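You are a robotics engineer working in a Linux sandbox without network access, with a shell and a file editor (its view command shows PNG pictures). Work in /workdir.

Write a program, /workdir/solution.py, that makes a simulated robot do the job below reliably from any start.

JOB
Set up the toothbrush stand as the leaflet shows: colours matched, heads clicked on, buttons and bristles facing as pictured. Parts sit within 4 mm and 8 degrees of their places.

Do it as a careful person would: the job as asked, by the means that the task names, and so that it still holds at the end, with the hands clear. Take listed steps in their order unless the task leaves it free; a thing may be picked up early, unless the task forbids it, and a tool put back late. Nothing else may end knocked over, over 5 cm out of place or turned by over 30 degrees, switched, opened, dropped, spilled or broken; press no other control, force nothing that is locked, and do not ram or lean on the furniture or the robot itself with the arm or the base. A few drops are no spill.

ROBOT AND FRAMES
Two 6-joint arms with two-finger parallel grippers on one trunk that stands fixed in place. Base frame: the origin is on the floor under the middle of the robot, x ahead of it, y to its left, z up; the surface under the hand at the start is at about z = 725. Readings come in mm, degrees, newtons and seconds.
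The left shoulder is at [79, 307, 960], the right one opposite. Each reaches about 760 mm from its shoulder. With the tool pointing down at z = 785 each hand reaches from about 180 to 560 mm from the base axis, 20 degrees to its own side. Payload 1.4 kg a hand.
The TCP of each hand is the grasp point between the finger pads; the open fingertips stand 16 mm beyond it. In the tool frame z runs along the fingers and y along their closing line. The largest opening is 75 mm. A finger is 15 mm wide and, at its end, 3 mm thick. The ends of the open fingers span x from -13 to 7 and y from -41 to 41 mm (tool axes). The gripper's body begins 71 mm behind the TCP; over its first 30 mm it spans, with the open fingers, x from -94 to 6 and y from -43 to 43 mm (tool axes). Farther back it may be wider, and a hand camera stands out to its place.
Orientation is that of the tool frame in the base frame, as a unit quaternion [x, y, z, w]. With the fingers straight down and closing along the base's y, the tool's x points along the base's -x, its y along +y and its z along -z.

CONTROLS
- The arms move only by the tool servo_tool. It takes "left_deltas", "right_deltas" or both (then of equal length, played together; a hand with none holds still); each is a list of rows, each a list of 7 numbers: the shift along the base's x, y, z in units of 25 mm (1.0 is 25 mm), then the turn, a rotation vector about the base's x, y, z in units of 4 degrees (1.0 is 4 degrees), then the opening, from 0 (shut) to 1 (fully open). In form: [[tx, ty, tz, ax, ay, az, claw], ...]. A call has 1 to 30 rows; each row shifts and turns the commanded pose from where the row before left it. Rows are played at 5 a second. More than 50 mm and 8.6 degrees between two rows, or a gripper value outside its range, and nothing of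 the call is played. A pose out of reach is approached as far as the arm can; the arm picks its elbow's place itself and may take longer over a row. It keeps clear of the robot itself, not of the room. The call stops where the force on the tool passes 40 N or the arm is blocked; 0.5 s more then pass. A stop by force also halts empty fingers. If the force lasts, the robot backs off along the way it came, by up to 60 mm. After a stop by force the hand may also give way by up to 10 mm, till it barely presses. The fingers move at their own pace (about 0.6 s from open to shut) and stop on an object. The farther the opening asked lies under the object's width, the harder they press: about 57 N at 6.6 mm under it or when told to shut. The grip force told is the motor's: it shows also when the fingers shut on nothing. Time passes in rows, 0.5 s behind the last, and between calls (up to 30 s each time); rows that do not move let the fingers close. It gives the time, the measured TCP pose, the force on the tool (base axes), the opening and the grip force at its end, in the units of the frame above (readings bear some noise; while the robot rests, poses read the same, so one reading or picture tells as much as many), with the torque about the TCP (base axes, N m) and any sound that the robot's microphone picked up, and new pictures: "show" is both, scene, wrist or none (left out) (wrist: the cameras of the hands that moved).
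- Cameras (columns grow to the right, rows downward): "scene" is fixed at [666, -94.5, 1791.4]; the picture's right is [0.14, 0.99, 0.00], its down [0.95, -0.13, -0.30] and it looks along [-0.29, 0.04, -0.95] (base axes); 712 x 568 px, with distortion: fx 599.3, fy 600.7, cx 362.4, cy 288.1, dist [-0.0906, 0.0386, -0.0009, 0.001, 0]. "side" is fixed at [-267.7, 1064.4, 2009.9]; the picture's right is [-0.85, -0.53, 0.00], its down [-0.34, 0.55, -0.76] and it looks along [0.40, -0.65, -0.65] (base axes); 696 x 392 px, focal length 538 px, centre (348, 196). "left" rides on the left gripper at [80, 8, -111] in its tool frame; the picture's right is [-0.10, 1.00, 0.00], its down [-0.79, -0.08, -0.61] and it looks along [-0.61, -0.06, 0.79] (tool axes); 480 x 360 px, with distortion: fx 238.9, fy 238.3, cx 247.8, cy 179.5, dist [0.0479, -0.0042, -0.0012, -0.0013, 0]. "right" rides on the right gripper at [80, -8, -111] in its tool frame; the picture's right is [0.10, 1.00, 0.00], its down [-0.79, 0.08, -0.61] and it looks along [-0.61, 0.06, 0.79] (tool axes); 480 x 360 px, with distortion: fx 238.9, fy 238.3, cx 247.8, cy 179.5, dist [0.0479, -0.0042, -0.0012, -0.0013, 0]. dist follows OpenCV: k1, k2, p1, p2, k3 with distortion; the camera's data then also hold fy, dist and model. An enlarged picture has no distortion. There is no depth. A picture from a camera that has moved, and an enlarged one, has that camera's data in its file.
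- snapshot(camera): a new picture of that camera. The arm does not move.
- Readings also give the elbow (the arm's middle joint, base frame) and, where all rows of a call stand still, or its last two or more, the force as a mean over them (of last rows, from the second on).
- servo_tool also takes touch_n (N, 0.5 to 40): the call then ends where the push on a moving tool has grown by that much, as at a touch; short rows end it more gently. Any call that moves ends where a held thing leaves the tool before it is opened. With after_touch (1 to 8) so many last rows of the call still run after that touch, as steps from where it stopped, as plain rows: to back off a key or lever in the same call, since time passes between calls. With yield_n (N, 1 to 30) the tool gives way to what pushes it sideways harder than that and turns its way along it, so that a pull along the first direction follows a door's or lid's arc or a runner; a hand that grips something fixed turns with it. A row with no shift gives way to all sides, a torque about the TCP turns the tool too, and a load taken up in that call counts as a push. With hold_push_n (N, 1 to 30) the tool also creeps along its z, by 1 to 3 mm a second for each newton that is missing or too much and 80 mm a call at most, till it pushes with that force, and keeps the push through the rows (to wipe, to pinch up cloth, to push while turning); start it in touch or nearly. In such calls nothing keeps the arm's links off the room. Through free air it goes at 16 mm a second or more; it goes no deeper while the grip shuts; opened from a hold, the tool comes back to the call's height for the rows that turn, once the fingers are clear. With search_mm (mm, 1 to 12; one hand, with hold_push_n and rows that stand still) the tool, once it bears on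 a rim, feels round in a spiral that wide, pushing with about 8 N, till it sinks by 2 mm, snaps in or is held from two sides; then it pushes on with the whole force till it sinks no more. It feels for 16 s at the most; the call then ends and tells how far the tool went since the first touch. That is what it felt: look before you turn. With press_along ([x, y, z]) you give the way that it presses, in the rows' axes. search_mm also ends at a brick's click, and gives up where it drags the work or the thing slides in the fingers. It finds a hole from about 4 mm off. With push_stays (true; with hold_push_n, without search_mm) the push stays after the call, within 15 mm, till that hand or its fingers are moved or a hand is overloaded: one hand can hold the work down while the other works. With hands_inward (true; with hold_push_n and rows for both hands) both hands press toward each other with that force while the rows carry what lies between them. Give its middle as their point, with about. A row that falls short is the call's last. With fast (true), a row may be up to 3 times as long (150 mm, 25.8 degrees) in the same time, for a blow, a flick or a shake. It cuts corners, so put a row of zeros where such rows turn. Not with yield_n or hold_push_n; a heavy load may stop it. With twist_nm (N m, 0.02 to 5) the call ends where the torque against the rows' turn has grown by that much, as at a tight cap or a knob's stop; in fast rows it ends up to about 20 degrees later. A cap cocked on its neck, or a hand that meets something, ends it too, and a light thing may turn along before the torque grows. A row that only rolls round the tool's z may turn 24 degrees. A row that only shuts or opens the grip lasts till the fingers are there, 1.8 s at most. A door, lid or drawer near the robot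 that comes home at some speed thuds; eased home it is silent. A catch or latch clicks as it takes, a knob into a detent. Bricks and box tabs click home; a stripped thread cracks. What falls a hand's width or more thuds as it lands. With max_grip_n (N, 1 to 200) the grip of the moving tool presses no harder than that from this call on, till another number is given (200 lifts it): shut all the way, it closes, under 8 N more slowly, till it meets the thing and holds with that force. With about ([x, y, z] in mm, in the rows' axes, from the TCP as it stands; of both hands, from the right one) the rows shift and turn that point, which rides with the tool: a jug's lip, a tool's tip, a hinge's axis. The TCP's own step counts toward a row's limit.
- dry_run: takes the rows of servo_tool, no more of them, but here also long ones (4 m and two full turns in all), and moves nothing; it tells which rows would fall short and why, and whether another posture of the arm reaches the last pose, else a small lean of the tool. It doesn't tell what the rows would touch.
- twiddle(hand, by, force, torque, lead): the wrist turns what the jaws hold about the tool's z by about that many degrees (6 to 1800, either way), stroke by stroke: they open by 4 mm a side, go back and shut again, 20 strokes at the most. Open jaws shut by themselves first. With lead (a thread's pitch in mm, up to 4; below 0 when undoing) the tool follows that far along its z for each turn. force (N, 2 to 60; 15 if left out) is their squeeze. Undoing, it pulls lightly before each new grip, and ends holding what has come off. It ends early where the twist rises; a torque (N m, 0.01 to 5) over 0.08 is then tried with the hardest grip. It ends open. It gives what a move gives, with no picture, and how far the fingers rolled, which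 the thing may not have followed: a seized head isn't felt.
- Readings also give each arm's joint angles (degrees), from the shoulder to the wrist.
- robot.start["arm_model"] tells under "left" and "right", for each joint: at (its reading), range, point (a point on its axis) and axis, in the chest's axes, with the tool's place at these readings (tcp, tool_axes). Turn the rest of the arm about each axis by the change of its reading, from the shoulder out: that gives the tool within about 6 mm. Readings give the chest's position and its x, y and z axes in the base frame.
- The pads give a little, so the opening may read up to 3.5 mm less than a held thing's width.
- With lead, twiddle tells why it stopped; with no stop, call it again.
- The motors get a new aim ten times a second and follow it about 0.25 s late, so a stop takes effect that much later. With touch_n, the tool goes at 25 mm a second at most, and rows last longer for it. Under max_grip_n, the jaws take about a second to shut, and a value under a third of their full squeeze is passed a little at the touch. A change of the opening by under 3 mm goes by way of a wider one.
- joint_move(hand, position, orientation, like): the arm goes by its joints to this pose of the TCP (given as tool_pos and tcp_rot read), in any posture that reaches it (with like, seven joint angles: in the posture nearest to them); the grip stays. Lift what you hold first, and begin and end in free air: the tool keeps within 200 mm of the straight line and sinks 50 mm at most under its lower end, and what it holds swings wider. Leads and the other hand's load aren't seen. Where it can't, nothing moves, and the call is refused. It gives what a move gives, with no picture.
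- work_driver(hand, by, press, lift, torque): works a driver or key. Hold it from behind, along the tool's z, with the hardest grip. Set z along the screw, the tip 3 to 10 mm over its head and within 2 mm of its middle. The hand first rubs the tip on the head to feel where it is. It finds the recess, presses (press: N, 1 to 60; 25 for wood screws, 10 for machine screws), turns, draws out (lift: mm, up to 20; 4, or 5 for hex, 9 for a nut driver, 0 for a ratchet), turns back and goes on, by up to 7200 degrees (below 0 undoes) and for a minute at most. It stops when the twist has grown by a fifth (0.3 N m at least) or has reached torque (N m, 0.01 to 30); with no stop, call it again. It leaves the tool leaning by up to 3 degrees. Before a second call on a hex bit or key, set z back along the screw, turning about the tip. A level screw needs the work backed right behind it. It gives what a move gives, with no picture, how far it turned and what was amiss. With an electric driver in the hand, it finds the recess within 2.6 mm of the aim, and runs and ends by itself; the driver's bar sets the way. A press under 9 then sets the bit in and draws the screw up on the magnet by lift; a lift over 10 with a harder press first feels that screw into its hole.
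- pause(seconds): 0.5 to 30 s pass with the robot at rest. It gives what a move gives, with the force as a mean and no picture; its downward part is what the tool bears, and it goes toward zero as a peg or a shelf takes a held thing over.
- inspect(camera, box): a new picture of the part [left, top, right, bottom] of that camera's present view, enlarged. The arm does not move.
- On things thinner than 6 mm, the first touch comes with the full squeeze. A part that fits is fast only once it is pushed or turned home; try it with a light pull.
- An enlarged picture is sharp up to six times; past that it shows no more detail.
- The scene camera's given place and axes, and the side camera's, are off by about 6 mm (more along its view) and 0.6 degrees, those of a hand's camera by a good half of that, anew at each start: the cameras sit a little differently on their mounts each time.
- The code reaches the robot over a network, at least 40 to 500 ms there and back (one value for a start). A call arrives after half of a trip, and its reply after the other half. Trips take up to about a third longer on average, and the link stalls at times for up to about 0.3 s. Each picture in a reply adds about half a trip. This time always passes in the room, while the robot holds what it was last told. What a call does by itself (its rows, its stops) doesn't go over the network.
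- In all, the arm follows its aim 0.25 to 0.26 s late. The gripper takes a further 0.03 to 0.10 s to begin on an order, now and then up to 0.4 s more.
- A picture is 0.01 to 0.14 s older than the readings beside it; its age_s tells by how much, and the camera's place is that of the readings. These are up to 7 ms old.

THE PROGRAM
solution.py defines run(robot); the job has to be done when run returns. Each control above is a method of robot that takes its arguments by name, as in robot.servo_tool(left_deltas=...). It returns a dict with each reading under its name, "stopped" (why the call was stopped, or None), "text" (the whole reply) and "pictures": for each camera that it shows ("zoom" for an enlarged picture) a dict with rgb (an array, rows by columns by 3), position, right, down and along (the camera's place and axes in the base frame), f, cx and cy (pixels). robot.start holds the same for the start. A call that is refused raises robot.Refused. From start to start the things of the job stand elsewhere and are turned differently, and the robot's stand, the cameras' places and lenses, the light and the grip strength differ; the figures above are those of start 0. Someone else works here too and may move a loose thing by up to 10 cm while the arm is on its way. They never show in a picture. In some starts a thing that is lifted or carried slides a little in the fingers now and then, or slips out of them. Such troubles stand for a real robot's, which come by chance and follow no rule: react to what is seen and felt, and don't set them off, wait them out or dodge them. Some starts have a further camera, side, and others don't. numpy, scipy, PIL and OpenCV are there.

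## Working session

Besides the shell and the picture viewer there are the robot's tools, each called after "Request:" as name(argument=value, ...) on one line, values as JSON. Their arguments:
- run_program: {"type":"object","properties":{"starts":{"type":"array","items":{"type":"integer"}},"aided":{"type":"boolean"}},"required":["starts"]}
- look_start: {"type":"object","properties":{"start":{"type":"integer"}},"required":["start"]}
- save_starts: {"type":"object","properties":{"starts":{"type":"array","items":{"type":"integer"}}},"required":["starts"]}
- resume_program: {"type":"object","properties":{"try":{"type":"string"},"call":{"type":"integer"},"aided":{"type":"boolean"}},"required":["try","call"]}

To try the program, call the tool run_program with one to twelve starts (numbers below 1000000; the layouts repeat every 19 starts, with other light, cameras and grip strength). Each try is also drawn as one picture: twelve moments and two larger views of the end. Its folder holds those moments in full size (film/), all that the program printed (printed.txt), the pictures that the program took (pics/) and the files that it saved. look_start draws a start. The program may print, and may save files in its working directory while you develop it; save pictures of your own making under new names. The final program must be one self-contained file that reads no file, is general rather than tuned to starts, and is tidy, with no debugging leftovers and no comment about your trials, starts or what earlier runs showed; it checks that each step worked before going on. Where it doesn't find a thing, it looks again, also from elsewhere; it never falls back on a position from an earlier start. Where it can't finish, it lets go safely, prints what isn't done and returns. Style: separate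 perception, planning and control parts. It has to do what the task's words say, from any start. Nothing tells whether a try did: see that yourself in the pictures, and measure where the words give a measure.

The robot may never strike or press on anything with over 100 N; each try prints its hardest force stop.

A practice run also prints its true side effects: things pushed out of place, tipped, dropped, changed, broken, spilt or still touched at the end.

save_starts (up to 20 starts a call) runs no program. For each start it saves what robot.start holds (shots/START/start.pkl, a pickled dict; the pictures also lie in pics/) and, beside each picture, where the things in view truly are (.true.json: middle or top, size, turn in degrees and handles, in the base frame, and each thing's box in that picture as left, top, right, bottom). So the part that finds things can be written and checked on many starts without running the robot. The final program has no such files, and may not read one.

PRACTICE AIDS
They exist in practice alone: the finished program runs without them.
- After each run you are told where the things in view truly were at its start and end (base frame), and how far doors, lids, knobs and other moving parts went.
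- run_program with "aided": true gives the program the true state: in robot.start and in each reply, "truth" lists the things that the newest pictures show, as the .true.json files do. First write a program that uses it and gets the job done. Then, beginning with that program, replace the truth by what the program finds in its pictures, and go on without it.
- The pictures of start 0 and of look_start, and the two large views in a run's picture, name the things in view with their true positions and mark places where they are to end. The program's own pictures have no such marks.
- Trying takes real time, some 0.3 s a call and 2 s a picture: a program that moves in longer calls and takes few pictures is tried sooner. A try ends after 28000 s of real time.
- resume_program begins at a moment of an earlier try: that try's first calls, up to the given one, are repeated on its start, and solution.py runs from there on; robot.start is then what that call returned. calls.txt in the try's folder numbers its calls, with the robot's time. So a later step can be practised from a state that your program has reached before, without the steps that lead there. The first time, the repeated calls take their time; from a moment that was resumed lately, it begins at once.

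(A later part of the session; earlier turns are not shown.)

View /workdir/tmp/v.png

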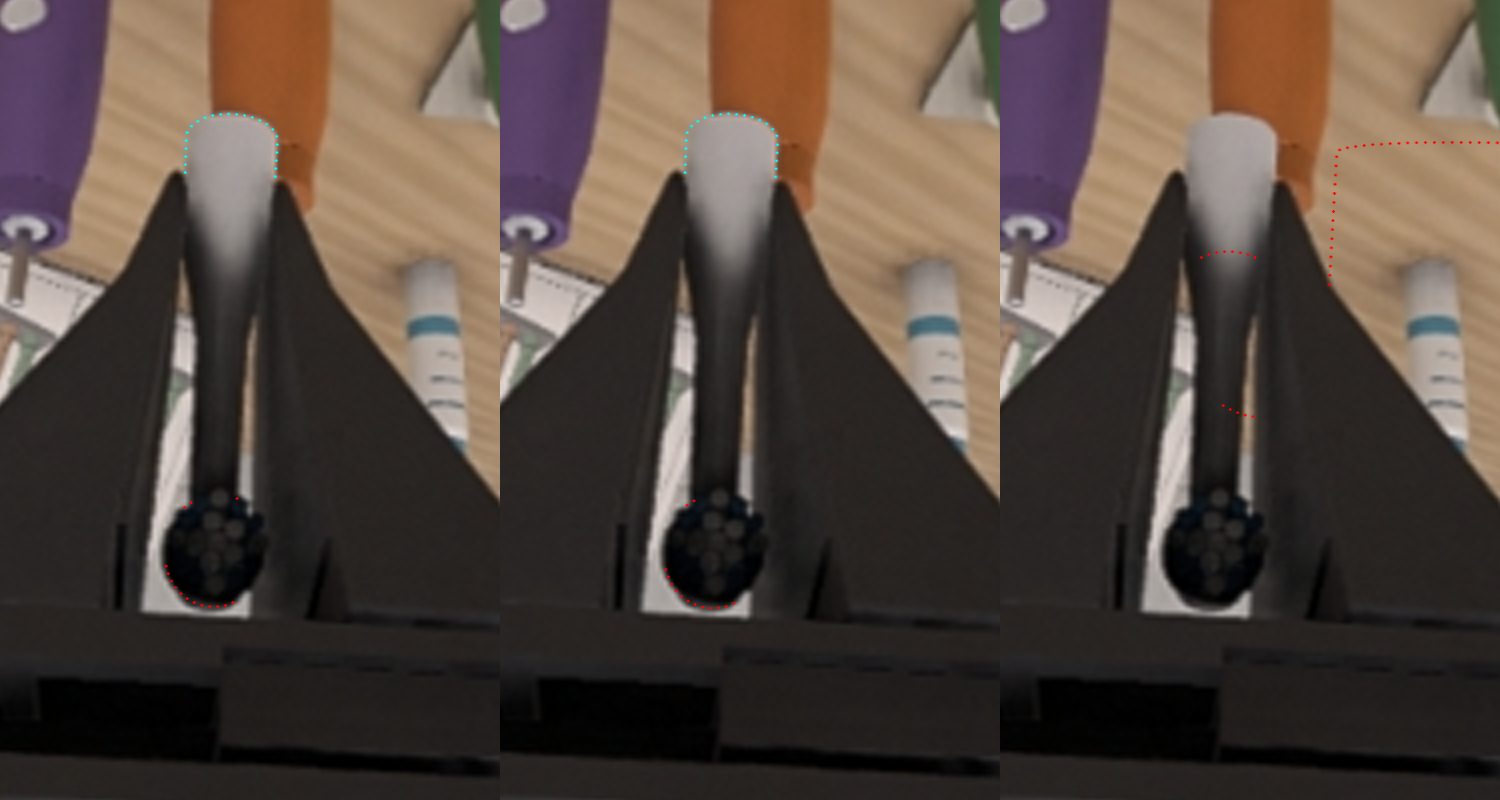

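```bash
cd /workdir; wc -l src/*.py; cat src/10_geometry.py src/20_models.py src/30_belief.py
```

```text
   179 src/10_geometry.py
   183 src/20_models.py
   168 src/30_belief.py
   360 src/40_vision.py
   448 src/50_scene.py
   246 src/60_reach.py
   195 src/62_transfer.py
   139 src/64_stand.py
   105 src/70_driver.py
   423 src/80_worker.py
   219 src/90_job.py
  2665 total
import contextlib
import functools
import itertools

import cv2
import numpy as np
from scipy import ndimage
from scipy.sparse.csgraph import dijkstra
from scipy.spatial import ConvexHull, KDTree
from scipy.spatial.distance import cdist
from scipy.spatial.transform import Rotation

# =====================================================================
# Geometry. Poses are 4 x 4 matrices in mm; a twist is (shift, turn in rad).
# =====================================================================

DEG = np.pi / 180
UP = np.array([0.0, 0.0, 1.0])
CORNERS = np.array(list(itertools.product((-1.0, 1.0), repeat=3)))


def norm(vectors):
    return np.linalg.norm(vectors, axis=-1)


def unit(vectors):
    return vectors / np.maximum(norm(vectors), 1e-9)[..., None]


def wrap(degrees):
    return (degrees + 180) % 360 - 180


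def frame(rotation=np.eye(3), position=(0, 0, 0)):
    rotation, position = np.asarray(rotation, float), np.asarray(position, float)
    pose = np.zeros(np.broadcast_shapes(rotation.shape[:-2], position.shape[:-1]) + (4, 4))
    pose[..., :3, :3], pose[..., :3, 3], pose[..., 3, 3] = rotation, position, 1
    return pose


def shift(x=0.0, y=0.0, z=0.0):
    return frame(position=np.stack(np.broadcast_arrays(x, y, z), -1))


def turn(axis, degrees):
    """Pose turned about axis 'x', 'y' or 'z'; degrees may be an array."""
    angle = np.asarray(degrees, float) * DEG
    i, j = {'x': (1, 2), 'y': (2, 0), 'z': (0, 1)}[axis]
    pose = np.tile(np.eye(4), angle.shape + (1, 1))
    pose[..., i, i] = pose[..., j, j] = np.cos(angle)
    pose[..., j, i], pose[..., i, j] = np.sin(angle), -np.sin(angle)
    return pose


def inverse(pose):
    back = np.swapaxes(pose[..., :3, :3], -1, -2)
    return frame(back, -(back @ pose[..., :3, 3:])[..., 0])


def apply(pose, points):
    """Points (n, 3) carried by one pose or by each of a stack of poses."""
    return points @ np.swapaxes(pose[..., :3, :3], -1, -2) + pose[..., None, :3, 3]


def from_twist(twist):
    return frame(Rotation.from_rotvec(twist[3:]).as_matrix(), twist[:3])


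def to_twist(pose):
    return np.r_[pose[:3, 3], Rotation.from_matrix(pose[:3, :3]).as_rotvec()]


def adjoint(pose):
    """Carries a twist from the pose's own axes into those it is given in."""
    rotation = pose[:3, :3]
    matrix = np.zeros((6, 6))
    matrix[:3, :3] = matrix[3:, 3:] = rotation
    matrix[:3, 3:] = np.cross(pose[:3, 3], rotation.T).T
    return matrix


def gap_between(a, b):
    """Shift (mm) and rotation vector (degrees) from pose a to pose b, in base axes."""
    return b[:3, 3] - a[:3, 3], Rotation.from_matrix(b[:3, :3] @ a[:3, :3].T).as_rotvec() / DEG


def moved(pose, offset=(0, 0, 0), rotation=(0, 0, 0)):
    """The pose shifted, and turned about its own origin, in base axes."""
    spin = Rotation.from_rotvec(np.asarray(rotation, float) * DEG).as_matrix()
    return frame(spin @ pose[..., :3, :3], pose[..., :3, 3] + offset)


def yaw_of(pose):
    return np.arctan2(pose[..., 1, 0], pose[..., 0, 0]) / DEG


def unturned(pose, like):
    """The pose, turned about its own z so as to lie nearest to another."""
    return pose @ turn('z', yaw_of(inverse(pose) @ like))


def lean_of(pose):
    return np.arccos(np.clip(pose[..., 2, 2], -1, 1)) / DEG


def laid_flat(pose, lean):
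    """The nearest attitude with this lean."""
    return unturned(turn('z', np.arctan2(pose[1, 2], pose[0, 2]) / DEG + 90) @ turn('x', lean), pose)


def spread(xy, z, lean, yaw):
    """Standard deviations of a twist from mm and degrees."""
    return np.array([xy, xy, z, lean * DEG, lean * DEG, yaw * DEG])


def carried(deviation, pose):
    """The covariance of a twist whose standard deviations are given in the axes of this pose."""
    root = adjoint(pose) * deviation
    return root @ root.T


# ---------------------------------------------------------------------
# The arms: base yaw, shoulder, elbow, wrist pitch, wrist yaw, roll (degrees)
# ---------------------------------------------------------------------

HANDS = ('left', 'right')
OTHER = {'left': 'right', 'right': 'left'}
ARM_BASE = {'left': np.array([60.0, 300.0, 960.0]), 'right': np.array([60.0, -300.0, 960.0])}
SHOULDER, UPPER_ARM, FOREARM, WRIST, HAND = 20.0, 264.0, (245.0, 60.0), 74.0, (166.3, 44.0)
JOINT_AXES = 'zyyyzx'
JOINT_LOW = np.array([-148, -88, -88, -88, -88, -118])
JOINT_HIGH = np.array([148, 118, 85, 88, 88, 118])
LINKS = [shift(SHOULDER), shift(z=UPPER_ARM), shift(FOREARM[0], 0, FOREARM[1]), shift(WRIST), shift(),
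         shift(HAND[0], 0, -HAND[1]) @ turn('y', 90)]


def arm_frames(hand, joints):
    """The frames of the six joints and, last, the tool."""
    pose, frames = frame(position=ARM_BASE[hand]), []
    for index, (axis, link) in enumerate(zip(JOINT_AXES, LINKS)):
        pose = pose @ turn(axis, joints[..., index])
        frames.append(pose)
        pose = pose @ link
    return frames + [pose]


def arm_jacobian(hand, joints):
    """Twist of the tool in its own axes for one radian of each joint."""
    *frames, tool = arm_frames(hand, joints)
    axes = np.array([pose[:3, 'xyz'.index(axis)] for pose, axis in zip(frames, JOINT_AXES)])
    levers = tool[:3, 3] - np.array([pose[:3, 3] for pose in frames])
    return np.vstack([(np.cross(axes, levers) @ tool[:3, :3]).T, (axes @ tool[:3, :3]).T])


def arm_joints(hand, tool):
    """Joint angles for tool poses, and how far (mm) the wrist is inside its reach."""
    centre = tool[..., :3, 3] - HAND[1] * tool[..., :3, 0] - HAND[0] * tool[..., :3, 2] - ARM_BASE[hand]
    yaw = np.arctan2(centre[..., 1], centre[..., 0]) / DEG
    wrist = turn('z', -yaw) @ tool @ turn('y', -90)
    pitch = np.arctan2(-wrist[..., 2, 0], wrist[..., 0, 0])
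    swing = np.arcsin(np.clip(wrist[..., 1, 0], -1, 1))
    roll = np.arctan2(-wrist[..., 1, 2], wrist[..., 1, 1])
    out = norm(centre[..., :2]) - SHOULDER - WRIST * np.cos(pitch)
    up = centre[..., 2] + WRIST * np.sin(pitch)
    span, forearm = np.hypot(out, up), np.hypot(*FOREARM)
    rise = np.arctan2(up, out) + np.arccos(np.clip(
        (UPPER_ARM ** 2 + span ** 2 - forearm ** 2) / (2 * UPPER_ARM * span), -1, 1))
    slope = np.arctan2(FOREARM[1], FOREARM[0]) - np.arctan2(up - UPPER_ARM * np.sin(rise),
                                                            out - UPPER_ARM * np.cos(rise))
    shoulder = np.pi / 2 - rise
    joints = np.stack([yaw * DEG, shoulder, slope - shoulder, pitch - slope, swing, roll], -1) / DEG
    return wrap(joints), UPPER_ARM + forearm - span


def tool_pose(position, heading, tilt):
    """Fingers down, leaning forward by tilt toward the heading, closing level."""
    return frame((turn('z', heading) @ turn('y', 180 - np.asarray(tilt)))[..., :3, :3], position)


# =====================================================================
# Models: every thing is a list of convex solids in its own frame, with the
# origin in the middle of its foot, z up and the front toward -y.
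# =====================================================================

TABLE_Z = 725.0
COLOURS = ('green', 'orange', 'purple')


class Solid:
    """A convex solid of one colour. The outline of a traced one is matched in pictures."""

    def __init__(self, colour, points, traced=True):
        hull = ConvexHull(points)
        self.colour, self.traced = colour, traced
        self.points = np.asarray(points, float)[hull.vertices]
        self.planes = np.unique(hull.equations.round(4), axis=0)
        self.centre = (self.points.min(0) + self.points.max(0)) / 2
        self.radius = norm(self.points - self.centre).max()

    def cloud(self):
        """Points all over the surface, some millimetres apart."""
        spacing, points = np.clip(self.radius / 22, 5, 12), [self.points]
        for a, b, c in self.points[ConvexHull(self.points).simplices]:
            u, v = np.meshgrid(*[np.linspace(0, 1, int(1.5 * norm(end - a) / spacing) + 2) for end in (b, c)])
            points.append(a + np.c_[u[u + v < 1.001], v[u + v < 1.001]] @ [b - a, c - a])
        points = np.vstack(points)
        return points[np.unique((points / spacing).round(), axis=0, return_index=True)[1]]

    def bounds(self):
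        """A few planes that enclose the solid."""
        if len(self.planes) <= 26:
            return self.planes
        normals = unit(np.array([n for n in itertools.product((-1, 0, 1), repeat=3) if any(n)], float))
        return np.c_[normals, -(normals @ self.points.T).max(1)]

    def entry(self, origin, rays):
        """Where each unit ray from the origin enters the solid; inf where it misses."""
        depth = np.full(len(rays), np.inf)
        offset = self.centre - origin
        near = offset @ offset - (rays @ offset) ** 2 < self.radius ** 2
        if near.any():
            slope = rays[near] @ self.planes[:, :3].T
            reach = -(self.planes[:, :3] @ origin + self.planes[:, 3]) / np.where(slope == 0, 1e-9, slope)
            enter = np.where(slope < 0, reach, -np.inf).max(1)
            leave = np.where(slope >= 0, reach, np.inf).min(1)
            depth[near] = np.where((enter < leave) & (enter > 0), enter, np.inf)
        return depth


def lathe(colour, profile, pose=np.eye(4), traced=True):
    """Solid of revolution from (radius, height) pairs."""
    angles = np.linspace(0, 2 * np.pi, 48 if traced else 12, endpoint=False)
    rims = [np.c_[radius * np.cos(angles), radius * np.sin(angles), np.full(len(angles), z)]
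            for radius, z in profile]
    return Solid(colour, apply(pose, np.vstack(rims)), traced)


def block(colour, xs, ys, zs, traced=True):
    return Solid(colour, np.array(list(itertools.product(xs, ys, zs)), float), traced)


def plate(colour, length, width, bottom, top, bevel):
    cuts = ((bevel, 0, bevel), (0, bevel, bevel), (bevel, bevel, 0))
    return Solid(colour, np.array([(sx * (length / 2 - dx), sy * (width / 2 - dy), z) for dx, dy, dz in cuts
                                   for sx in (-1, 1) for sy in (-1, 1) for z in (bottom + dz, top - dz)]))


def facing_front(z):
    """Pose whose z points to the front at this height."""
    return shift(z=z) @ turn('x', 90)


SOCKET_X = {'green': -117.5, 'orange': -62.5, 'purple': -7.5, 'white': 47.5}
PEG_X, STAND_FLOOR, RIM_TOP, SOCKET_TOP, PEG_TOP = 112.5, 12.0, 17.0, 35.0, 60.0
HOLDER_X, HOLDER_FLOOR, HOLDER_TOP = (-65.0, 0.0, 65.0), 6.0, 20.0
RACK_X, RACK_Y, RACK_FLOOR, RACK_TOP = (-50.0, 0.0, 50.0), 27.5, 8.0, 22.0
SHOULDER_Z, NECK_Z, HANDLE_TOP, BUTTON_Z, DISC_Z = 122.0, 130.0, 148.0, 81.4, 64.2


def stand_solids():
    sockets = [lathe(colour, [(radius, STAND_FLOOR), (radius, SOCKET_TOP)], shift(x))
               for (colour, x), radius in zip(SOCKET_X.items(), (18.7, 18.7, 18.7, 19.2))]
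    return [plate('slate', 305, 80, 0, STAND_FLOOR, 1.5), *sockets,
            lathe('slate', [(33, STAND_FLOOR), (33, RIM_TOP)], shift(PEG_X), traced=False),
            lathe('steel', [(6, STAND_FLOOR), (6, PEG_TOP)], shift(PEG_X), traced=False)]


def holder_solids():
    cups = [lathe('white', [(19, 4), (19, HOLDER_TOP)], shift(x), traced=False) for x in HOLDER_X]
    return [plate('white', 200, 70, 1, 4, 0.5), *cups]


def rack_solids():
    pegs = [lathe('white', [(2.5, RACK_FLOOR), (2.5, RACK_TOP)], shift(x, y), traced=False)
            for x in RACK_X for y in (-RACK_Y, RACK_Y)]
    return [plate('sky', 150, 100, RACK_FLOOR - 3, RACK_FLOOR, 1), *pegs]


def handle_solids(colour):
    return [lathe(colour, [(13.5, 0), (13.5, 90), (12, 110.5), (9.4, SHOULDER_Z)]),
            lathe('white', [(5, SHOULDER_Z), (5, NECK_Z - 1), (4, NECK_Z)]),
            lathe('steel', [(1.9, NECK_Z), (1.9, HANDLE_TOP)], traced=False),
            lathe('white', [(5.25, 13.4), (5.25, 14.2)], facing_front(BUTTON_Z))]


def ring_solids(colour):
    return [lathe(colour, [(9, 0), (9, 8)])]


def head_solids():
    return [lathe('white', [(7.1, 0), (6.45, 21), (3.9, 32.4)]), lathe('white', [(3.9, 32.4), (3.1, 70.3)]),
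            lathe('white', [(6.3, -1), (6.3, 4.2)], facing_front(DISC_Z)),
            lathe('bristle', [(6.1, 4.2), (6.1, 12.7)], facing_front(DISC_Z))]


def plain_head_solids():
    """A head that may face any way."""
    return [head_solids()[0], lathe('white', [(3.9, 32.4), (3.35, 57)]), lathe('bristle', [(13, 57), (13, 71)], traced=False)]


def tuft_solids():
    """A head's bristles tuft by tuft: a white core, and around it twelve of which every third is white."""
    tufts = [('blue' if angle % 90 else 'white', 4.87, angle) for angle in range(0, 360, 30)]
    tufts += [('white', 2.4, angle) for angle in range(30, 360, 60)] + [('white', 0, 0)]
    return [lathe(colour, [(1.05, 4.9), (1.05, 12.3)], facing_front(DISC_Z) @ turn('z', angle) @ shift(radius), False)
            for colour, radius, angle in tufts]


def dispenser_solids():
    return [lathe('white', [(14, 0), (14, 33)]), lathe('teal', [(14, 33), (14, 43)]),
            lathe('white', [(14, 43), (14, 95), (12, 98)]), lathe('teal', [(12, 98), (12, 107.5), (9.2, 116)])]


def beaker_solids():
    return [lathe('yellow', [(28, 0), (23.8, 75), (23, 76)])]


def leaflet_solids():
    return [Solid('white', np.array([(x, y, z) for x in (-210, 210) for y, z in ((0, 0), (193, 0), (135, 265))]), False)]


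def finger_solids(side, offset=0.0):
    """One finger in the tool's axes with its pad at y = side * offset."""
    def piece(sections, traced):
        return Solid('dark', np.array([(x, side * (y + offset), z) for z, xs, ys in sections for x in xs for y in ys]),
                     traced)

    knuckle, middle = (-12, (-31, 6.5), (0, 6.7)), (-40, (-58, 6.5), (1.8, 18.5))
    return [piece([(16, (-3.5, 5.5), (0.3, 2.3)), (14.5, (-6, 6.5), (0, 3)), knuckle], True),
            piece([knuckle, middle], False),
            piece([middle, (-53, (-90, 6.5), (2.6, 24)), (-66, (-94, 6.5), (3, 24))], False)]


def hand_solids(hand):
    """The gripper without its fingers, and the camera on its stalk, in the tool's axes."""
    y = 8 if hand == 'left' else -8
    camera = apply(shift(80, y, -111) @ turn('y', -38), np.array(list(itertools.product((-13, 13), (-13, 13), (-22, 6)))))
    return [block('dark', (-94, 8), (-43, 43), (-101, -66), traced=False),
            block('dark', (-98, -14), (-30, 30), (-200, -101), traced=False),
            block('dark', (-14, 66), (min(y, 0) - 6, max(y, 0) + 6), (-128, -106), traced=False),
            Solid('dark', camera, False)]


FINGER_SOLIDS = {side: finger_solids(side) for side in (-1, 1)}
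FINGERTIP = np.array([point for point in FINGER_SOLIDS[1][0].points if point[2] > 14])


def placed_fingers(tool, opening):
    return [(solid, tool @ shift(y=side * opening / 2)) for side, solids in FINGER_SOLIDS.items() for solid in solids]


# Upper arm, forearm and wrist, each with the number of the joint frame that carries it.
ARM_SOLIDS = [(1, block('dark', (-38, 38), (-45, 45), (-30, 300), traced=False)),
              (2, block('dark', (-35, 280), (-42, 42), (20, 98), traced=False)),
              (3, block('dark', (-35, 112), (-38, 38), (-32, 98), traced=False))]
# The shelf that carries the arms. The robot keeps a hand's camera a margin off it, and out of the arm's foot.
SHELF, SHELF_MARGIN = block('dark', (-60, 152), (-432, 432), (798, 862), traced=False), (11, 0, 11)
ARM_FOOT = lathe('dark', [(72, -98), (72, 45)], traced=False)


# =====================================================================
# Perception, part 1: one Kalman filter over the errors of the arms and the
# cameras and over the poses of all things.
# =====================================================================


class Node:
    """A frame that hangs on a parent (None: the room) and may have solids."""

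    def __init__(self, name, local, parent=None, solids=()):
        self.name, self.local, self.parent, self.solids = name, local, parent, list(solids)
        self.slots = None

    @property
    def pose(self):
        return self.local if self.parent is None else self.parent.pose @ self.local

    def jacobian(self, size):
        """Twist of this frame, in its own axes, for a change of each state."""
        matrix = np.zeros((6, size))
        if self.parent is not None:
            matrix += adjoint(inverse(self.local)) @ self.parent.jacobian(size)
        if self.slots is not None:
            matrix[:, self.slots] += np.eye(6)
        return matrix

    def correct(self, change):
        self.local = self.local @ from_twist(change)

    @property
    def root(self):
        return self if self.parent is None else self.parent.root

    def rides_on(self, node):
        return self is node or (self.parent is not None and self.parent.rides_on(node))


class Hand(Node):
    """The true tool frame. Its states are the joints' offsets, a steady error and a drifting error in base
    axes, and the play of the base joint."""

    DEVIATION = np.r_[np.full(6, 1.6 * DEG), spread(6.5, 6.5, 0.6, 0.6), spread(1.6, 1.6, 0.25, 0.25), 0.1 * DEG]

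    def __init__(self, name, reading):
        super().__init__(name, reading, solids=hand_solids(name))
        self.errors, self.reading, self.opening, self.held = np.zeros(len(self.DEVIATION)), reading, 0.0, None
        self.mishaps = []                       # tool poses at which a grasp has failed

    def _bend(self, joints):
        """How far the joints truly are from what their motors read."""
        pitch, bend = joints[..., 1:4].sum(-1) * DEG, np.zeros(joints.shape) + self.errors[:6] / DEG
        bend[..., 0] += self.errors[18] / DEG
        bend[..., 3] += 0.8 * np.cos(pitch)
        bend[..., 4] -= 0.84 * np.sin(pitch) * np.sin(joints[..., 4] * DEG)
        return bend

    def frames_at(self, joints):
        """The true frames of the links and, last, of the tool at these motor readings."""
        error = self.errors[6:12] + self.errors[12:18]
        return [moved(pose, error[:3], error[3:] / DEG) for pose in arm_frames(self.name, joints + self._bend(joints))]

    def joints_for(self, poses):
        """What the motors must read for the tool to be truly at these poses; nan where it is out of reach."""
        error = self.errors[6:12] + self.errors[12:18]
        joints, slack = arm_joints(self.name, moved(poses, -error[:3], -error[3:] / DEG))
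        joints = joints - self._bend(joints - self._bend(joints))
        return np.where(slack[..., None] > 0, joints, np.nan)

    @property
    def joints(self):
        return arm_joints(self.name, self.reading)[0]

    def jacobian(self, size):
        joints = arm_jacobian(self.name, self.joints + self._bend(self.joints))
        base = adjoint(frame(self.local[:3, :3].T))
        matrix = np.zeros((6, size))
        matrix[:, self.slots] = np.hstack([joints, base, base, joints[:, :1]])
        return matrix

    def correct(self, change):
        self.errors = self.errors + change
        self.local = self.frames_at(self.joints)[-1]

    def take_reading(self, reading, belief):
        offset, rotation = gap_between(self.reading, reading)
        self.reading = reading
        way = norm(offset) + 3 * norm(rotation)
        keep = np.ones(len(self.errors))
        if way > 0.6:
            keep[12:18], keep[18] = np.exp(-way / 400), np.exp(-way / 1.5)
        belief.fade(self, keep, self.DEVIATION)
        self.correct((keep - 1) * self.errors)

    def fingers(self):
        return finger_solids(-1, self.opening / 2) + finger_solids(1, self.opening / 2)

    def placed(self, joints=None, opening=None):
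        """All solids of this arm with their poses, as it is now or at other readings."""
        frames = self.frames_at(self.joints if joints is None else joints)
        return ([(solid, frames[link]) for link, solid in ARM_SOLIDS] + [(solid, frames[-1]) for solid in self.solids]
                + placed_fingers(frames[-1], self.opening if opening is None else opening))


class Belief:
    def __init__(self):
        self.nodes, self.covariance = [], np.zeros((0, 0))

    def add(self, node, deviation):
        size = len(self.covariance)
        node.slots = np.arange(size, size + len(deviation))
        self.covariance = np.pad(self.covariance, (0, len(deviation)))
        self.nodes.append(node)
        self.loosen(node, deviation)
        return node

    def loosen(self, node, deviation):
        """Adds doubt, given as standard deviations or as a covariance."""
        self.covariance[np.ix_(node.slots, node.slots)] += deviation if deviation.ndim == 2 else np.diag(deviation ** 2)

    def fade(self, node, keep, deviation):
        """Keeps only a share of what is known of each of the node's states."""
        self.covariance[node.slots, :] *= keep[:, None]
        self.covariance[:, node.slots] *= keep
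        self.loosen(node, deviation * np.sqrt(1 - keep ** 2))

    def reset(self, node, parent, local, deviation):
        """Forgets all that was known of a node and starts it anew."""
        node.parent, node.local = parent, local
        self.fade(node, np.zeros(6), np.zeros(6))
        self.loosen(node, deviation)

    def relative(self, node, reference):
        """Pose of the node in the reference's frame (None: the room), with its Jacobian."""
        size = len(self.covariance)
        if reference is None:
            return node.pose, node.jacobian(size)
        pose = inverse(reference.pose) @ node.pose
        return pose, node.jacobian(size) - adjoint(inverse(pose)) @ reference.jacobian(size)

    def doubt(self, node, reference):
        jacobian = self.relative(node, reference)[1]
        return jacobian @ self.covariance @ jacobian.T

    def hang(self, node, parent, change=np.eye(4)):
        """From now on the node moves with this parent; it stays where it is, but for a change in its own axes."""
        local, jacobian = self.relative(node, parent)
        node.parent, node.local, jacobian = parent, local @ change, adjoint(inverse(change)) @ jacobian
        self.covariance[node.slots, :] = jacobian @ self.covariance
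        self.covariance[:, node.slots] = self.covariance @ jacobian.T

    def update(self, jacobian, information, pull):
        """Takes in a measurement of jacobian @ state, given as information and information @ value."""
        shared = self.covariance @ jacobian.T
        gain = shared @ np.linalg.inv(np.eye(len(pull)) + information @ jacobian @ shared)
        change = gain @ pull
        self.covariance -= gain @ information @ shared.T
        self.covariance = (self.covariance + self.covariance.T) / 2
        for node in self.nodes:
            node.correct(change[node.slots])

    def pin(self, node, reference, pose, deviation, axes=np.eye(4)):
        """Takes in that the node lies at this pose in the reference's frame. The deviations are along the node's own
        axes, or along others given in its frame."""
        now, jacobian = self.relative(node, reference)
        information = np.linalg.inv(carried(deviation, axes))
        self.update(jacobian, information, information @ to_twist(inverse(now) @ pose))
```

```bash
cd /workdir; cat src/40_vision.py
```

```text
# =====================================================================
# Perception, part 2: colours in a picture, and outlines matched to it.
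# =====================================================================

# Colours as (log red/green, log blue/green, log brightness) against the table's wood: mean, deviation.
PALETTE = {
    'wood': ((0.005, -0.005, -0.06), (0.03, 0.04, 0.2)),
    'green': ((-0.52, -0.08, -0.6), (0.12, 0.08, 0.33)),
    'orange': ((0.34, -0.31, -0.55), (0.08, 0.11, 0.33)),
    'purple': ((0.09, 0.63, -0.6), (0.06, 0.11, 0.33)),
    'yellow': ((0.0, -0.41, -0.2), (0.04, 0.08, 0.28)),
    'teal': ((-0.59, 0.35, -0.26), (0.1, 0.045, 0.22)),
    'blue': ((-0.5, 0.55, -0.8), (0.13, 0.08, 0.42)),
    'white': ((-0.12, 0.19, 0.05), (0.035, 0.045, 0.27)),
    'sky': ((-0.275, 0.3, 0.02), (0.03, 0.03, 0.17)),
    'slate': ((-0.16, 0.26, -0.62), (0.028, 0.04, 0.22)),
    'black': ((-0.1, 0.18, -1.25), (0.04, 0.06, 0.33)),
}
# Mixtures of those, and which one stands for a solid's colour when it may lie in the shade.
MIXTURES = {'dark': ('slate', 'black'), 'grey': ('white', 'slate', 'black'), 'bristle': ('blue', 'white'),
            'tufts': ('blue', 'white', 'slate', 'black'), 'tube': ('teal', 'white', 'slate')}
SHADED = {'slate': 'dark', 'white': 'grey', 'bristle': 'tufts'}


def colour_features(rgb):
    logs = np.log(np.asarray(rgb, np.float32) + 6)
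    red, green, blue = logs[..., 0], logs[..., 1], logs[..., 2]
    return np.stack([red - green, blue - green, (red + green + blue) / 3], -1)


def wood_colour(pictures):
    """The commonest warm colour in the pictures: the table, which serves as the white balance."""
    features = np.vstack([colour_features(picture['rgb'][::4, ::4]).reshape(-1, 3) for picture in pictures])
    warm = features[(features[:, 0] - features[:, 1] > 0.24) & (features[:, 2] > 4.0)]
    if not len(warm):
        return None
    colour = np.median(warm, 0)
    for _ in range(5):
        colour = np.median(warm[np.argsort(norm((warm - colour) * (1, 1, 0.1)))[:len(warm) // 2 + 1]], 0)
    return colour


def picture_pose(picture):
    axes = np.column_stack([picture['right'], picture['down'], picture['along']])
    return frame(Rotation.from_matrix(axes).as_matrix(), picture['position'])


def sample(image, pixels):
    """Bilinear samples of an image at an array (..., 2) of pixels."""
    flat = pixels.reshape(-1, 2).astype(np.float32)
    rows = np.resize(flat, (len(flat) // 1024 + 1, 1024, 2))
    values = cv2.remap(image, rows, None, cv2.INTER_LINEAR, borderMode=cv2.BORDER_REPLICATE)
    return values.reshape(-1, *image.shape[2:])[:len(flat)].reshape(pixels.shape[:-1] + image.shape[2:])


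class View:
    """A picture without distortion, with each pixel's share in each colour."""

    def __init__(self, picture, camera, wood):
        self.camera, self.focal = camera, float(picture['f'])
        self.centre = np.array([picture['cx'], picture['cy']]) - 0.5
        self.rgb = picture['rgb'].astype(np.float32)
        self.size = np.array(self.rgb.shape[1::-1])
        valid = np.ones(self.rgb.shape[:2], np.float32)
        if picture.get('dist') is not None:
            lens, ideal = (np.array([[self.focal, 0, self.centre[0]], [0, fy, self.centre[1]], [0, 0, 1]])
                           for fy in (picture['fy'], self.focal))
            maps = cv2.initUndistortRectifyMap(lens, np.array(picture['dist'], float), None, ideal,
                                               tuple(map(int, self.size)), cv2.CV_32FC1)
            self.rgb = cv2.remap(self.rgb, *maps, cv2.INTER_CUBIC, borderMode=cv2.BORDER_REPLICATE).clip(0, 255)
            valid = cv2.remap(valid, *maps, cv2.INTER_NEAREST)
        self.inland = cv2.erode(valid, np.ones((9, 9), np.uint8), borderValue=0)
        self.features = colour_features(cv2.GaussianBlur(self.rgb, (0, 0), 0.7)) - wood.astype(np.float32)
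        likelihood = {name: (1 + np.square((self.features - np.float32(mean)) / np.float32(deviation)).sum(-1) / 8)
                      ** -5.5 / np.float32(np.prod(deviation)) for name, (mean, deviation) in PALETTE.items()}
        total = sum(likelihood.values()) + 0.5
        self.share = {name: value / total for name, value in likelihood.items()}
        self.share.update({name: sum(self.share[part] for part in parts) for name, parts in MIXTURES.items()})

    def project(self, points):
        return self.centre + self.focal * points[..., :2] / np.maximum(points[..., 2:], 1)

    def rays(self, pixels):
        flat = (pixels - self.centre) / self.focal
        return unit(np.concatenate([flat, np.ones(flat.shape[:-1] + (1,))], -1))

    def contains(self, pixels):
        return sample(self.inland, pixels.clip(-1, 2000)) > 0.5

    def silhouette(self, solid, pose):
        """The outline of a solid as a convex polygon; None if it reaches behind the camera."""
        seen = apply(pose, solid.points)
        return cv2.convexHull(self.project(seen).astype(np.float32)) if seen[:, 2].min() > 10 else None

    def mask(self, placed):
        """The pixels that these solids cover."""
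        image = np.zeros(self.rgb.shape[:2], np.uint8)
        for solid, pose in placed:
            if (polygon := self.silhouette(solid, pose)) is not None:
                cv2.fillConvexPoly(image, polygon.round().astype(np.int32), 1)
        return image

    def blobs(self, colour, hidden):
        """The largest patches of one colour, as convex polygons."""
        image = ((self.share[colour] > 0.5) & (hidden == 0) & (self.inland > 0)).astype(np.uint8)
        contours = cv2.findContours(image, cv2.RETR_LIST, cv2.CHAIN_APPROX_SIMPLE)[0]
        hulls = [cv2.convexHull(contour).astype(np.float32) for contour in contours
                 if cv2.contourArea(contour, oriented=True) < -8]
        return sorted(hulls, key=cv2.contourArea)[::-1][:30]

    def overlaps(self, solid, poses, blob):
        """How well the solid, at each of the poses, covers a blob: their shared area over their joint one."""
        area, fits = cv2.contourArea(blob), np.zeros(len(poses))
        for index, pose in enumerate(poses):
            polygon = self.silhouette(solid, pose)
            if polygon is None or (index == 0 and not 0.15 < area / cv2.contourArea(polygon) < 3):
                break
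            shared = cv2.intersectConvexConvex(polygon, blob)[0]
            fits[index] = shared / (cv2.contourArea(polygon) + area - shared)
        return fits

    def stems(self, poses):
        """For heads at these poses: how much paler it is along their stems than beside them."""
        stems = apply(poses, np.outer(np.arange(4, 56, 4), UP))
        aside = 11 * unit(np.cross(stems, poses[:, None, :3, 2]))
        inside, left, right = (sample(self.share['grey'], self.project(stems + side * aside)) for side in (0, -1, 1))
        return (inside - (left + right) / 2).mean(1)

    def motion(self, pose, points):
        """How the pixels of a thing's points move with its twist: (n, 2, 6)."""
        seen = apply(pose, points)
        lens = np.zeros((len(points), 2, 3))
        lens[:, 0, 0] = lens[:, 1, 1] = 1
        lens[:, :, 2] = -seen[:, :2] / seen[:, 2:]
        linear = lens * (self.focal / seen[:, 2])[:, None, None] @ pose[:3, :3]
        return np.concatenate([linear, np.cross(points[:, None], linear)], -1)


def first_hits(rays, placed):
    """For rays from the camera: depth and index of the nearest of (solid, pose in the camera's frame)."""
    depth, index = np.full(len(rays), np.inf), np.full(len(rays), -1)
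    for number, (solid, pose) in enumerate(placed):
        entry = solid.entry(-pose[:3, 3] @ pose[:3, :3], rays @ pose[:3, :3])
        nearer = entry < depth
        depth[nearer], index[nearer] = entry[nearer], number
    return depth, index


class Outline:
    """Points on the visible outline of a thing, with outward normals and the colour inside."""

    def __init__(self, view, solids, pose, others):
        placed = [(solid, pose) for solid in solids] + others
        pieces = [piece for number, solid in enumerate(solids)
                  if solid.traced and (piece := self._trace(view, solid, pose, number)) is not None]
        if not pieces:
            self.points = np.zeros((0, 3))
            return
        points, normals, owner, inset, pitch = (np.concatenate(column) for column in zip(*pieces))
        seen = apply(pose, points)
        pixels, step = view.project(seen), normals * inset[:, None]
        depth, hit = first_hits(view.rays(np.vstack([pixels - step, pixels + step])), placed)
        inner, outer = np.split(hit, 2)
        colours = np.array([solid.colour for solid, _ in placed] + ['nothing'])
        covered = (outer >= len(solids)) & (depth[len(points):] < norm(seen) - 4)
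        inside, outside = colours[owner], colours[outer]
        keep = (inner == owner) & (outside != inside) & ~covered
        keep &= ~(np.isin(inside, list(SHADED)) & np.isin(outside, ('dark', 'bristle')))
        keep &= ~((inside == 'bristle') & np.isin(outside, list(SHADED)))
        self.points, self.normals, self.inset, self.pitch = points[keep], normals[keep], inset[keep], pitch[keep]
        self.owner, self.rough = owner[keep], np.where(inside[keep] == 'bristle', 0.35, 0.08)
        self.colours = np.array([own if beside in SHADED else SHADED.get(own, own)
                                 for own, beside in zip(inside[keep], outside[keep])])

    @staticmethod
    def _trace(view, solid, pose, number):
        seen = apply(pose, solid.points)
        if seen[:, 2].min() < 10:
            return None
        pixels = view.project(seen)
        order = cv2.convexHull(pixels.astype(np.float32), returnPoints=False).ravel()
        corners, ends = pixels[order], np.roll(order, -1)
        sides = pixels[ends] - corners
        lengths = norm(sides)
        thickness = 2 * cv2.contourArea(corners.astype(np.float32)) / lengths.sum()
        spacing = np.clip(min(lengths.sum(), 1500) / 120, 2, None)
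        along = np.arange(spacing / 2, lengths.sum(), spacing)
        side = np.searchsorted(np.cumsum(lengths), along)
        part = (along - (np.cumsum(lengths) - lengths)[side]) / lengths[side]
        first, last = order[side], ends[side]
        part = part * seen[first, 2] / (part * seen[first, 2] + (1 - part) * seen[last, 2])
        points = solid.points[first] + part[:, None] * (solid.points[last] - solid.points[first])
        normals = unit(sides[side]) @ [[0, -1], [1, 0]]
        seen = apply(pose, points)
        keep = view.contains(view.project(seen))
        if thickness < 1.2 or not keep.any():
            return None
        count = keep.sum()
        return (points[keep], normals[keep], np.full(count, number),
                np.full(count, np.clip(0.5 * thickness, 1.3, 3.0)), spacing * seen[keep, 2] / view.focal)

    def __len__(self):
        return len(self.points)

    def shares(self, view, pixels):
        """Each point's own colour's share at pixels (n, ..., 2)."""
        values = np.zeros(pixels.shape[:-1], np.float32)
        for colour in set(self.colours):
            chosen = self.colours == colour
            values[chosen] = sample(view.share[colour], pixels[chosen])
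        return values

    def sides(self, view, pixels, least=0.0, keen=0.0):
        """The share of its own colour just inside and just outside each point, at pixels (n, k, 2). Between two
        greys, a step in shade takes up to keen off the outer share."""
        step = (self.normals * np.maximum(self.inset, least)[:, None])[:, None]
        inside, outside, grey = self.shares(view, pixels - step), self.shares(view, pixels + step), self.colours == 'grey'
        if keen and grey.any():
            change = sample(view.features, (pixels + step)[grey]) - sample(view.features, (pixels - step)[grey])
            change = np.square(change / np.float32((0.05, 0.05, 0.15))).sum(-1)
            outside[grey] *= 1 - keen * inside[grey] * change / (1 + change)
        return inside, outside

    def edges(self, view, pixels, reach):
        """The best edge near each pixel along its normal: offset and quality from 0 to 1."""
        offsets = np.arange(-2 * reach - 3, 2 * reach + 3.1, 0.5)
        line = pixels[:, None] + offsets[:, None] * self.normals[:, None]
        across = (self.normals @ [[0, 1], [-1, 0]])[:, None]
        profile = sum(sample(view.rgb, line + side * across) for side in (-0.8, 0, 0.8)) / 3
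        slope = 2 * ndimage.gaussian_filter1d(profile, 1.5, axis=1, order=1)
        strength = np.sqrt(np.square(slope).sum(-1) - 0.6 * np.square(slope.sum(-1)) / 3)
        before, middle, after = strength[:, :-2], strength[:, 1:-1], strength[:, 2:]
        inside, outside = self.sides(view, line[:, 1:-1])
        quality = ((middle > before) & (middle >= after)) * middle ** 2 / (middle ** 2 + 6) \
            * np.sqrt((inside * (1 - 0.95 * outside)).clip(0, 1))
        best = (quality * np.sqrt(middle) * np.exp(-0.5 * (offsets[1:-1] / reach) ** 2)).argmax(1)
        at = np.arange(len(best)), best
        fine = 0.25 * (before[at] - after[at]) / np.minimum(before[at] - 2 * middle[at] + after[at], -1e-6)
        return offsets[1:-1][best] + fine.clip(-0.25, 0.25), quality[at]


class Match:
    """A thing's outline fitted to a view, starting from its expected pose in the camera's frame.

    twist is the correction to that pose, information what the view tells of it, support the share of the
    visible outline that was found, length how many more mm of it were found than missed, and filled the
    share that has the thing's colour inside."""

    def __init__(self, view, solids, pose, doubt, others):
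        self.twist, self.information, self.support, self.count = np.zeros(6), np.zeros((6, 6)), 0.0, 0
        self.pull, self.surprise, self.filled, self.length, self.found = np.zeros(6), 0.0, 0.0, 0.0, np.zeros(0, bool)
        outline = Outline(view, solids, pose, others)
        if len(outline) < 8:
            return
        prior = np.linalg.inv(doubt + np.diag(spread(0.02, 0.02, 0.01, 0.01) ** 2))
        slide, blur = self._slide(view, outline, pose, doubt)
        for round_, reach in enumerate((np.clip(blur, 2.5, 12), np.clip(blur / 2, 2, 6), 2.0, 1.5)):
            now = pose @ from_twist(self.twist)
            if round_ in (1, 3):
                outline = Outline(view, solids, now, others)
                if len(outline) < 8:
                    self.count = 0
                    return
            self._fit(view, outline, now, prior, slide if round_ == 0 else np.zeros(2), reach)
        self.outline, self.surprise = outline, self.twist @ prior @ self.twist
        self.certain = self.count >= 60 or (blur < 2 and norm(slide) < 4)

    def blurred(self, deviation):
        """Information and pull with the model's own error taken into account."""
        share = np.linalg.inv(np.eye(6) + self.information * deviation ** 2)
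        return share @ self.information, share @ self.pull

    @staticmethod
    def _slide(view, outline, pose, doubt):
        """The shift of the whole outline that fits best, and how much it may still be out of shape."""
        motion = view.motion(pose, outline.points)
        common = motion.mean(0)
        scatter = common @ doubt @ common.T + np.eye(2)
        rest = np.einsum('ni,nij->nj', outline.normals, motion - common)
        blur = 1.5 * np.sqrt(np.percentile(np.einsum('ni,ij,nj->n', rest, doubt, rest), 80))
        pixels = view.project(apply(pose, outline.points))
        slide, span = np.zeros(2), np.minimum(3.5 * np.sqrt(np.diag(scatter)), 150)
        while True:
            step = max(1.0, span.max() / 16)
            slides = slide + np.stack(np.meshgrid(*[np.arange(-(s // step), s // step + 1) * step for s in span]),
                                      -1).reshape(-1, 2)
            inside, outside = outline.sides(view, pixels[:, None] + slides, 0.7 * max(step, blur), keen=0.8)
            score = (inside - outside).mean(0)
            score -= 0.008 * np.einsum('ni,ij,nj->n', slides, np.linalg.inv(scatter), slides)
            slide = slides[score.argmax()]
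            if step <= 1.5:
                return slide, blur
            span = np.full(2, 1.5 * step)

    def _fit(self, view, outline, now, prior, slide, reach):
        seen = apply(now, outline.points)
        offsets, quality = outline.edges(view, view.project(seen) + slide, reach)
        rows = np.einsum('ni,nij->nj', outline.normals, view.motion(now, outline.points))
        wanted = offsets + outline.normals @ slide + rows @ self.twist
        rows = np.c_[rows, np.ones(len(rows))]                  # the last unknown: how far all edges swell
        noise = np.hypot(0.3, outline.rough * view.focal / seen[:, 2])
        weight = quality * np.minimum(outline.pitch / 8, 1) / noise ** 2
        prior = np.pad(prior, (0, 1))
        prior[6, 6] = 1 / (0.3 ** 2 + (0.12 * view.focal / seen[:, 2].mean()) ** 2)
        miss = offsets
        for scale in np.geomspace(2 * reach, max(reach / 2, 0.7), 6):
            trust = weight / (1 + (miss / np.maximum(scale, 1.5 * noise)) ** 2) ** 2
            normal, pull = rows.T * trust @ rows, rows.T * trust @ wanted
            solution = np.linalg.solve(normal + prior, pull)
            miss = wanted - rows @ solution
        swell = normal[:6, 6] / (normal[6, 6] + prior[6, 6])
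        self.twist = solution[:6]
        self.information, self.pull = normal[:6, :6] - np.outer(swell, normal[6, :6]), pull[:6] - swell * pull[6]
        self.found = (quality > 0.25) & (np.abs(miss) < np.maximum(1.2, 3 * noise))
        inside, outside = outline.sides(view, view.project(seen)[:, None])
        expected = self.found | (np.minimum(inside, outside)[:, 0] < 0.5)
        self.count, self.filled = expected.sum(), inside.mean()
        self.support, self.length = self.found.sum() / max(self.count, 1), outline.pitch @ (2 * self.found - expected)


class Tufts:
    """Tells which way a head faces, by matching drawings of its blue tufts with a view."""

    CELL, SIZE, MARGIN = 0.25, 128, 16          # mm for each cell of a drawing, its cells, and those it may shift
    SOLIDS = tuft_solids() + head_solids()[1:3]
    YAWS = np.r_[-180:-24:12, -24:24:3, 24:180:12]

    def __init__(self, view, pose):
        """pose is where the head is expected, in the camera's frame."""
        disc = apply(pose, DISC_Z * UP[None])[0]
        self.view, self.scale = view, view.focal / disc[2]
        self.step = self.CELL * self.scale
        self.origin = view.project(disc) - self.step * self.SIZE / 2
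        drawings = [self._draw(pose @ turn('z', yaw)) for yaw in self.YAWS]
        cells = np.arange(-self.MARGIN, self.SIZE + self.MARGIN)
        features = sample(view.features, self.origin + self.step * np.stack(np.meshgrid(cells, cells), -1))
        blue = cv2.GaussianBlur((2 * (features[..., 1] - features[..., 0]) - 0.9).clip(0, 1), (0, 0), 1)
        blue *= ndimage.maximum_filter(np.pad(np.max(drawings, 0) > 0.2, self.MARGIN), self.MARGIN)
        likeness = np.array([cv2.matchTemplate(blue, drawing, cv2.TM_CCORR_NORMED) for drawing in drawings])
        slides = np.square(self.CELL * np.arange(-self.MARGIN, self.MARGIN + 1) / 1.5) / 2
        scores = (200 * likeness - slides - slides[:, None]).max((1, 2))
        best, widths = scores.argmax(), np.gradient(self.YAWS)
        weights = np.exp(scores - scores[best]) * widths
        self.likeness = likeness[best].max()
        self.yaw = self.YAWS[best] + np.average(wrap(self.YAWS - self.YAWS[best]), weights=weights)
        eye = unit(inverse(pose @ turn('z', self.yaw))[:3, 3] - DISC_Z * UP)
        aslant = 10 * (eye[0] ** 2 + max(eye[1], 0))
        self.deviation = norm([np.sqrt(np.average(wrap(self.YAWS - self.yaw) ** 2, weights=weights)), widths[best] / 4, aslant])

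    def _draw(self, pose):
        image = np.zeros((2 * self.SIZE, 2 * self.SIZE), np.float32)
        eye = inverse(pose)[:3, 3]
        tufts = sorted(self.SOLIDS[:-2], key=lambda solid: -norm(solid.centre - eye))
        for solid in tufts + self.SOLIDS[-2:] * int(eye[1] > -4.2):
            corners = 16 * (2 * (self.view.silhouette(solid, pose) - self.origin) / self.step + 0.5)
            cv2.fillConvexPoly(image, corners.round().astype(np.int32), float(solid.colour == 'blue'), shift=4)
        image = cv2.resize(image, (self.SIZE, self.SIZE), interpolation=cv2.INTER_AREA)
        return cv2.GaussianBlur(image, (0, 0), np.hypot(1, 1 / self.step))
```

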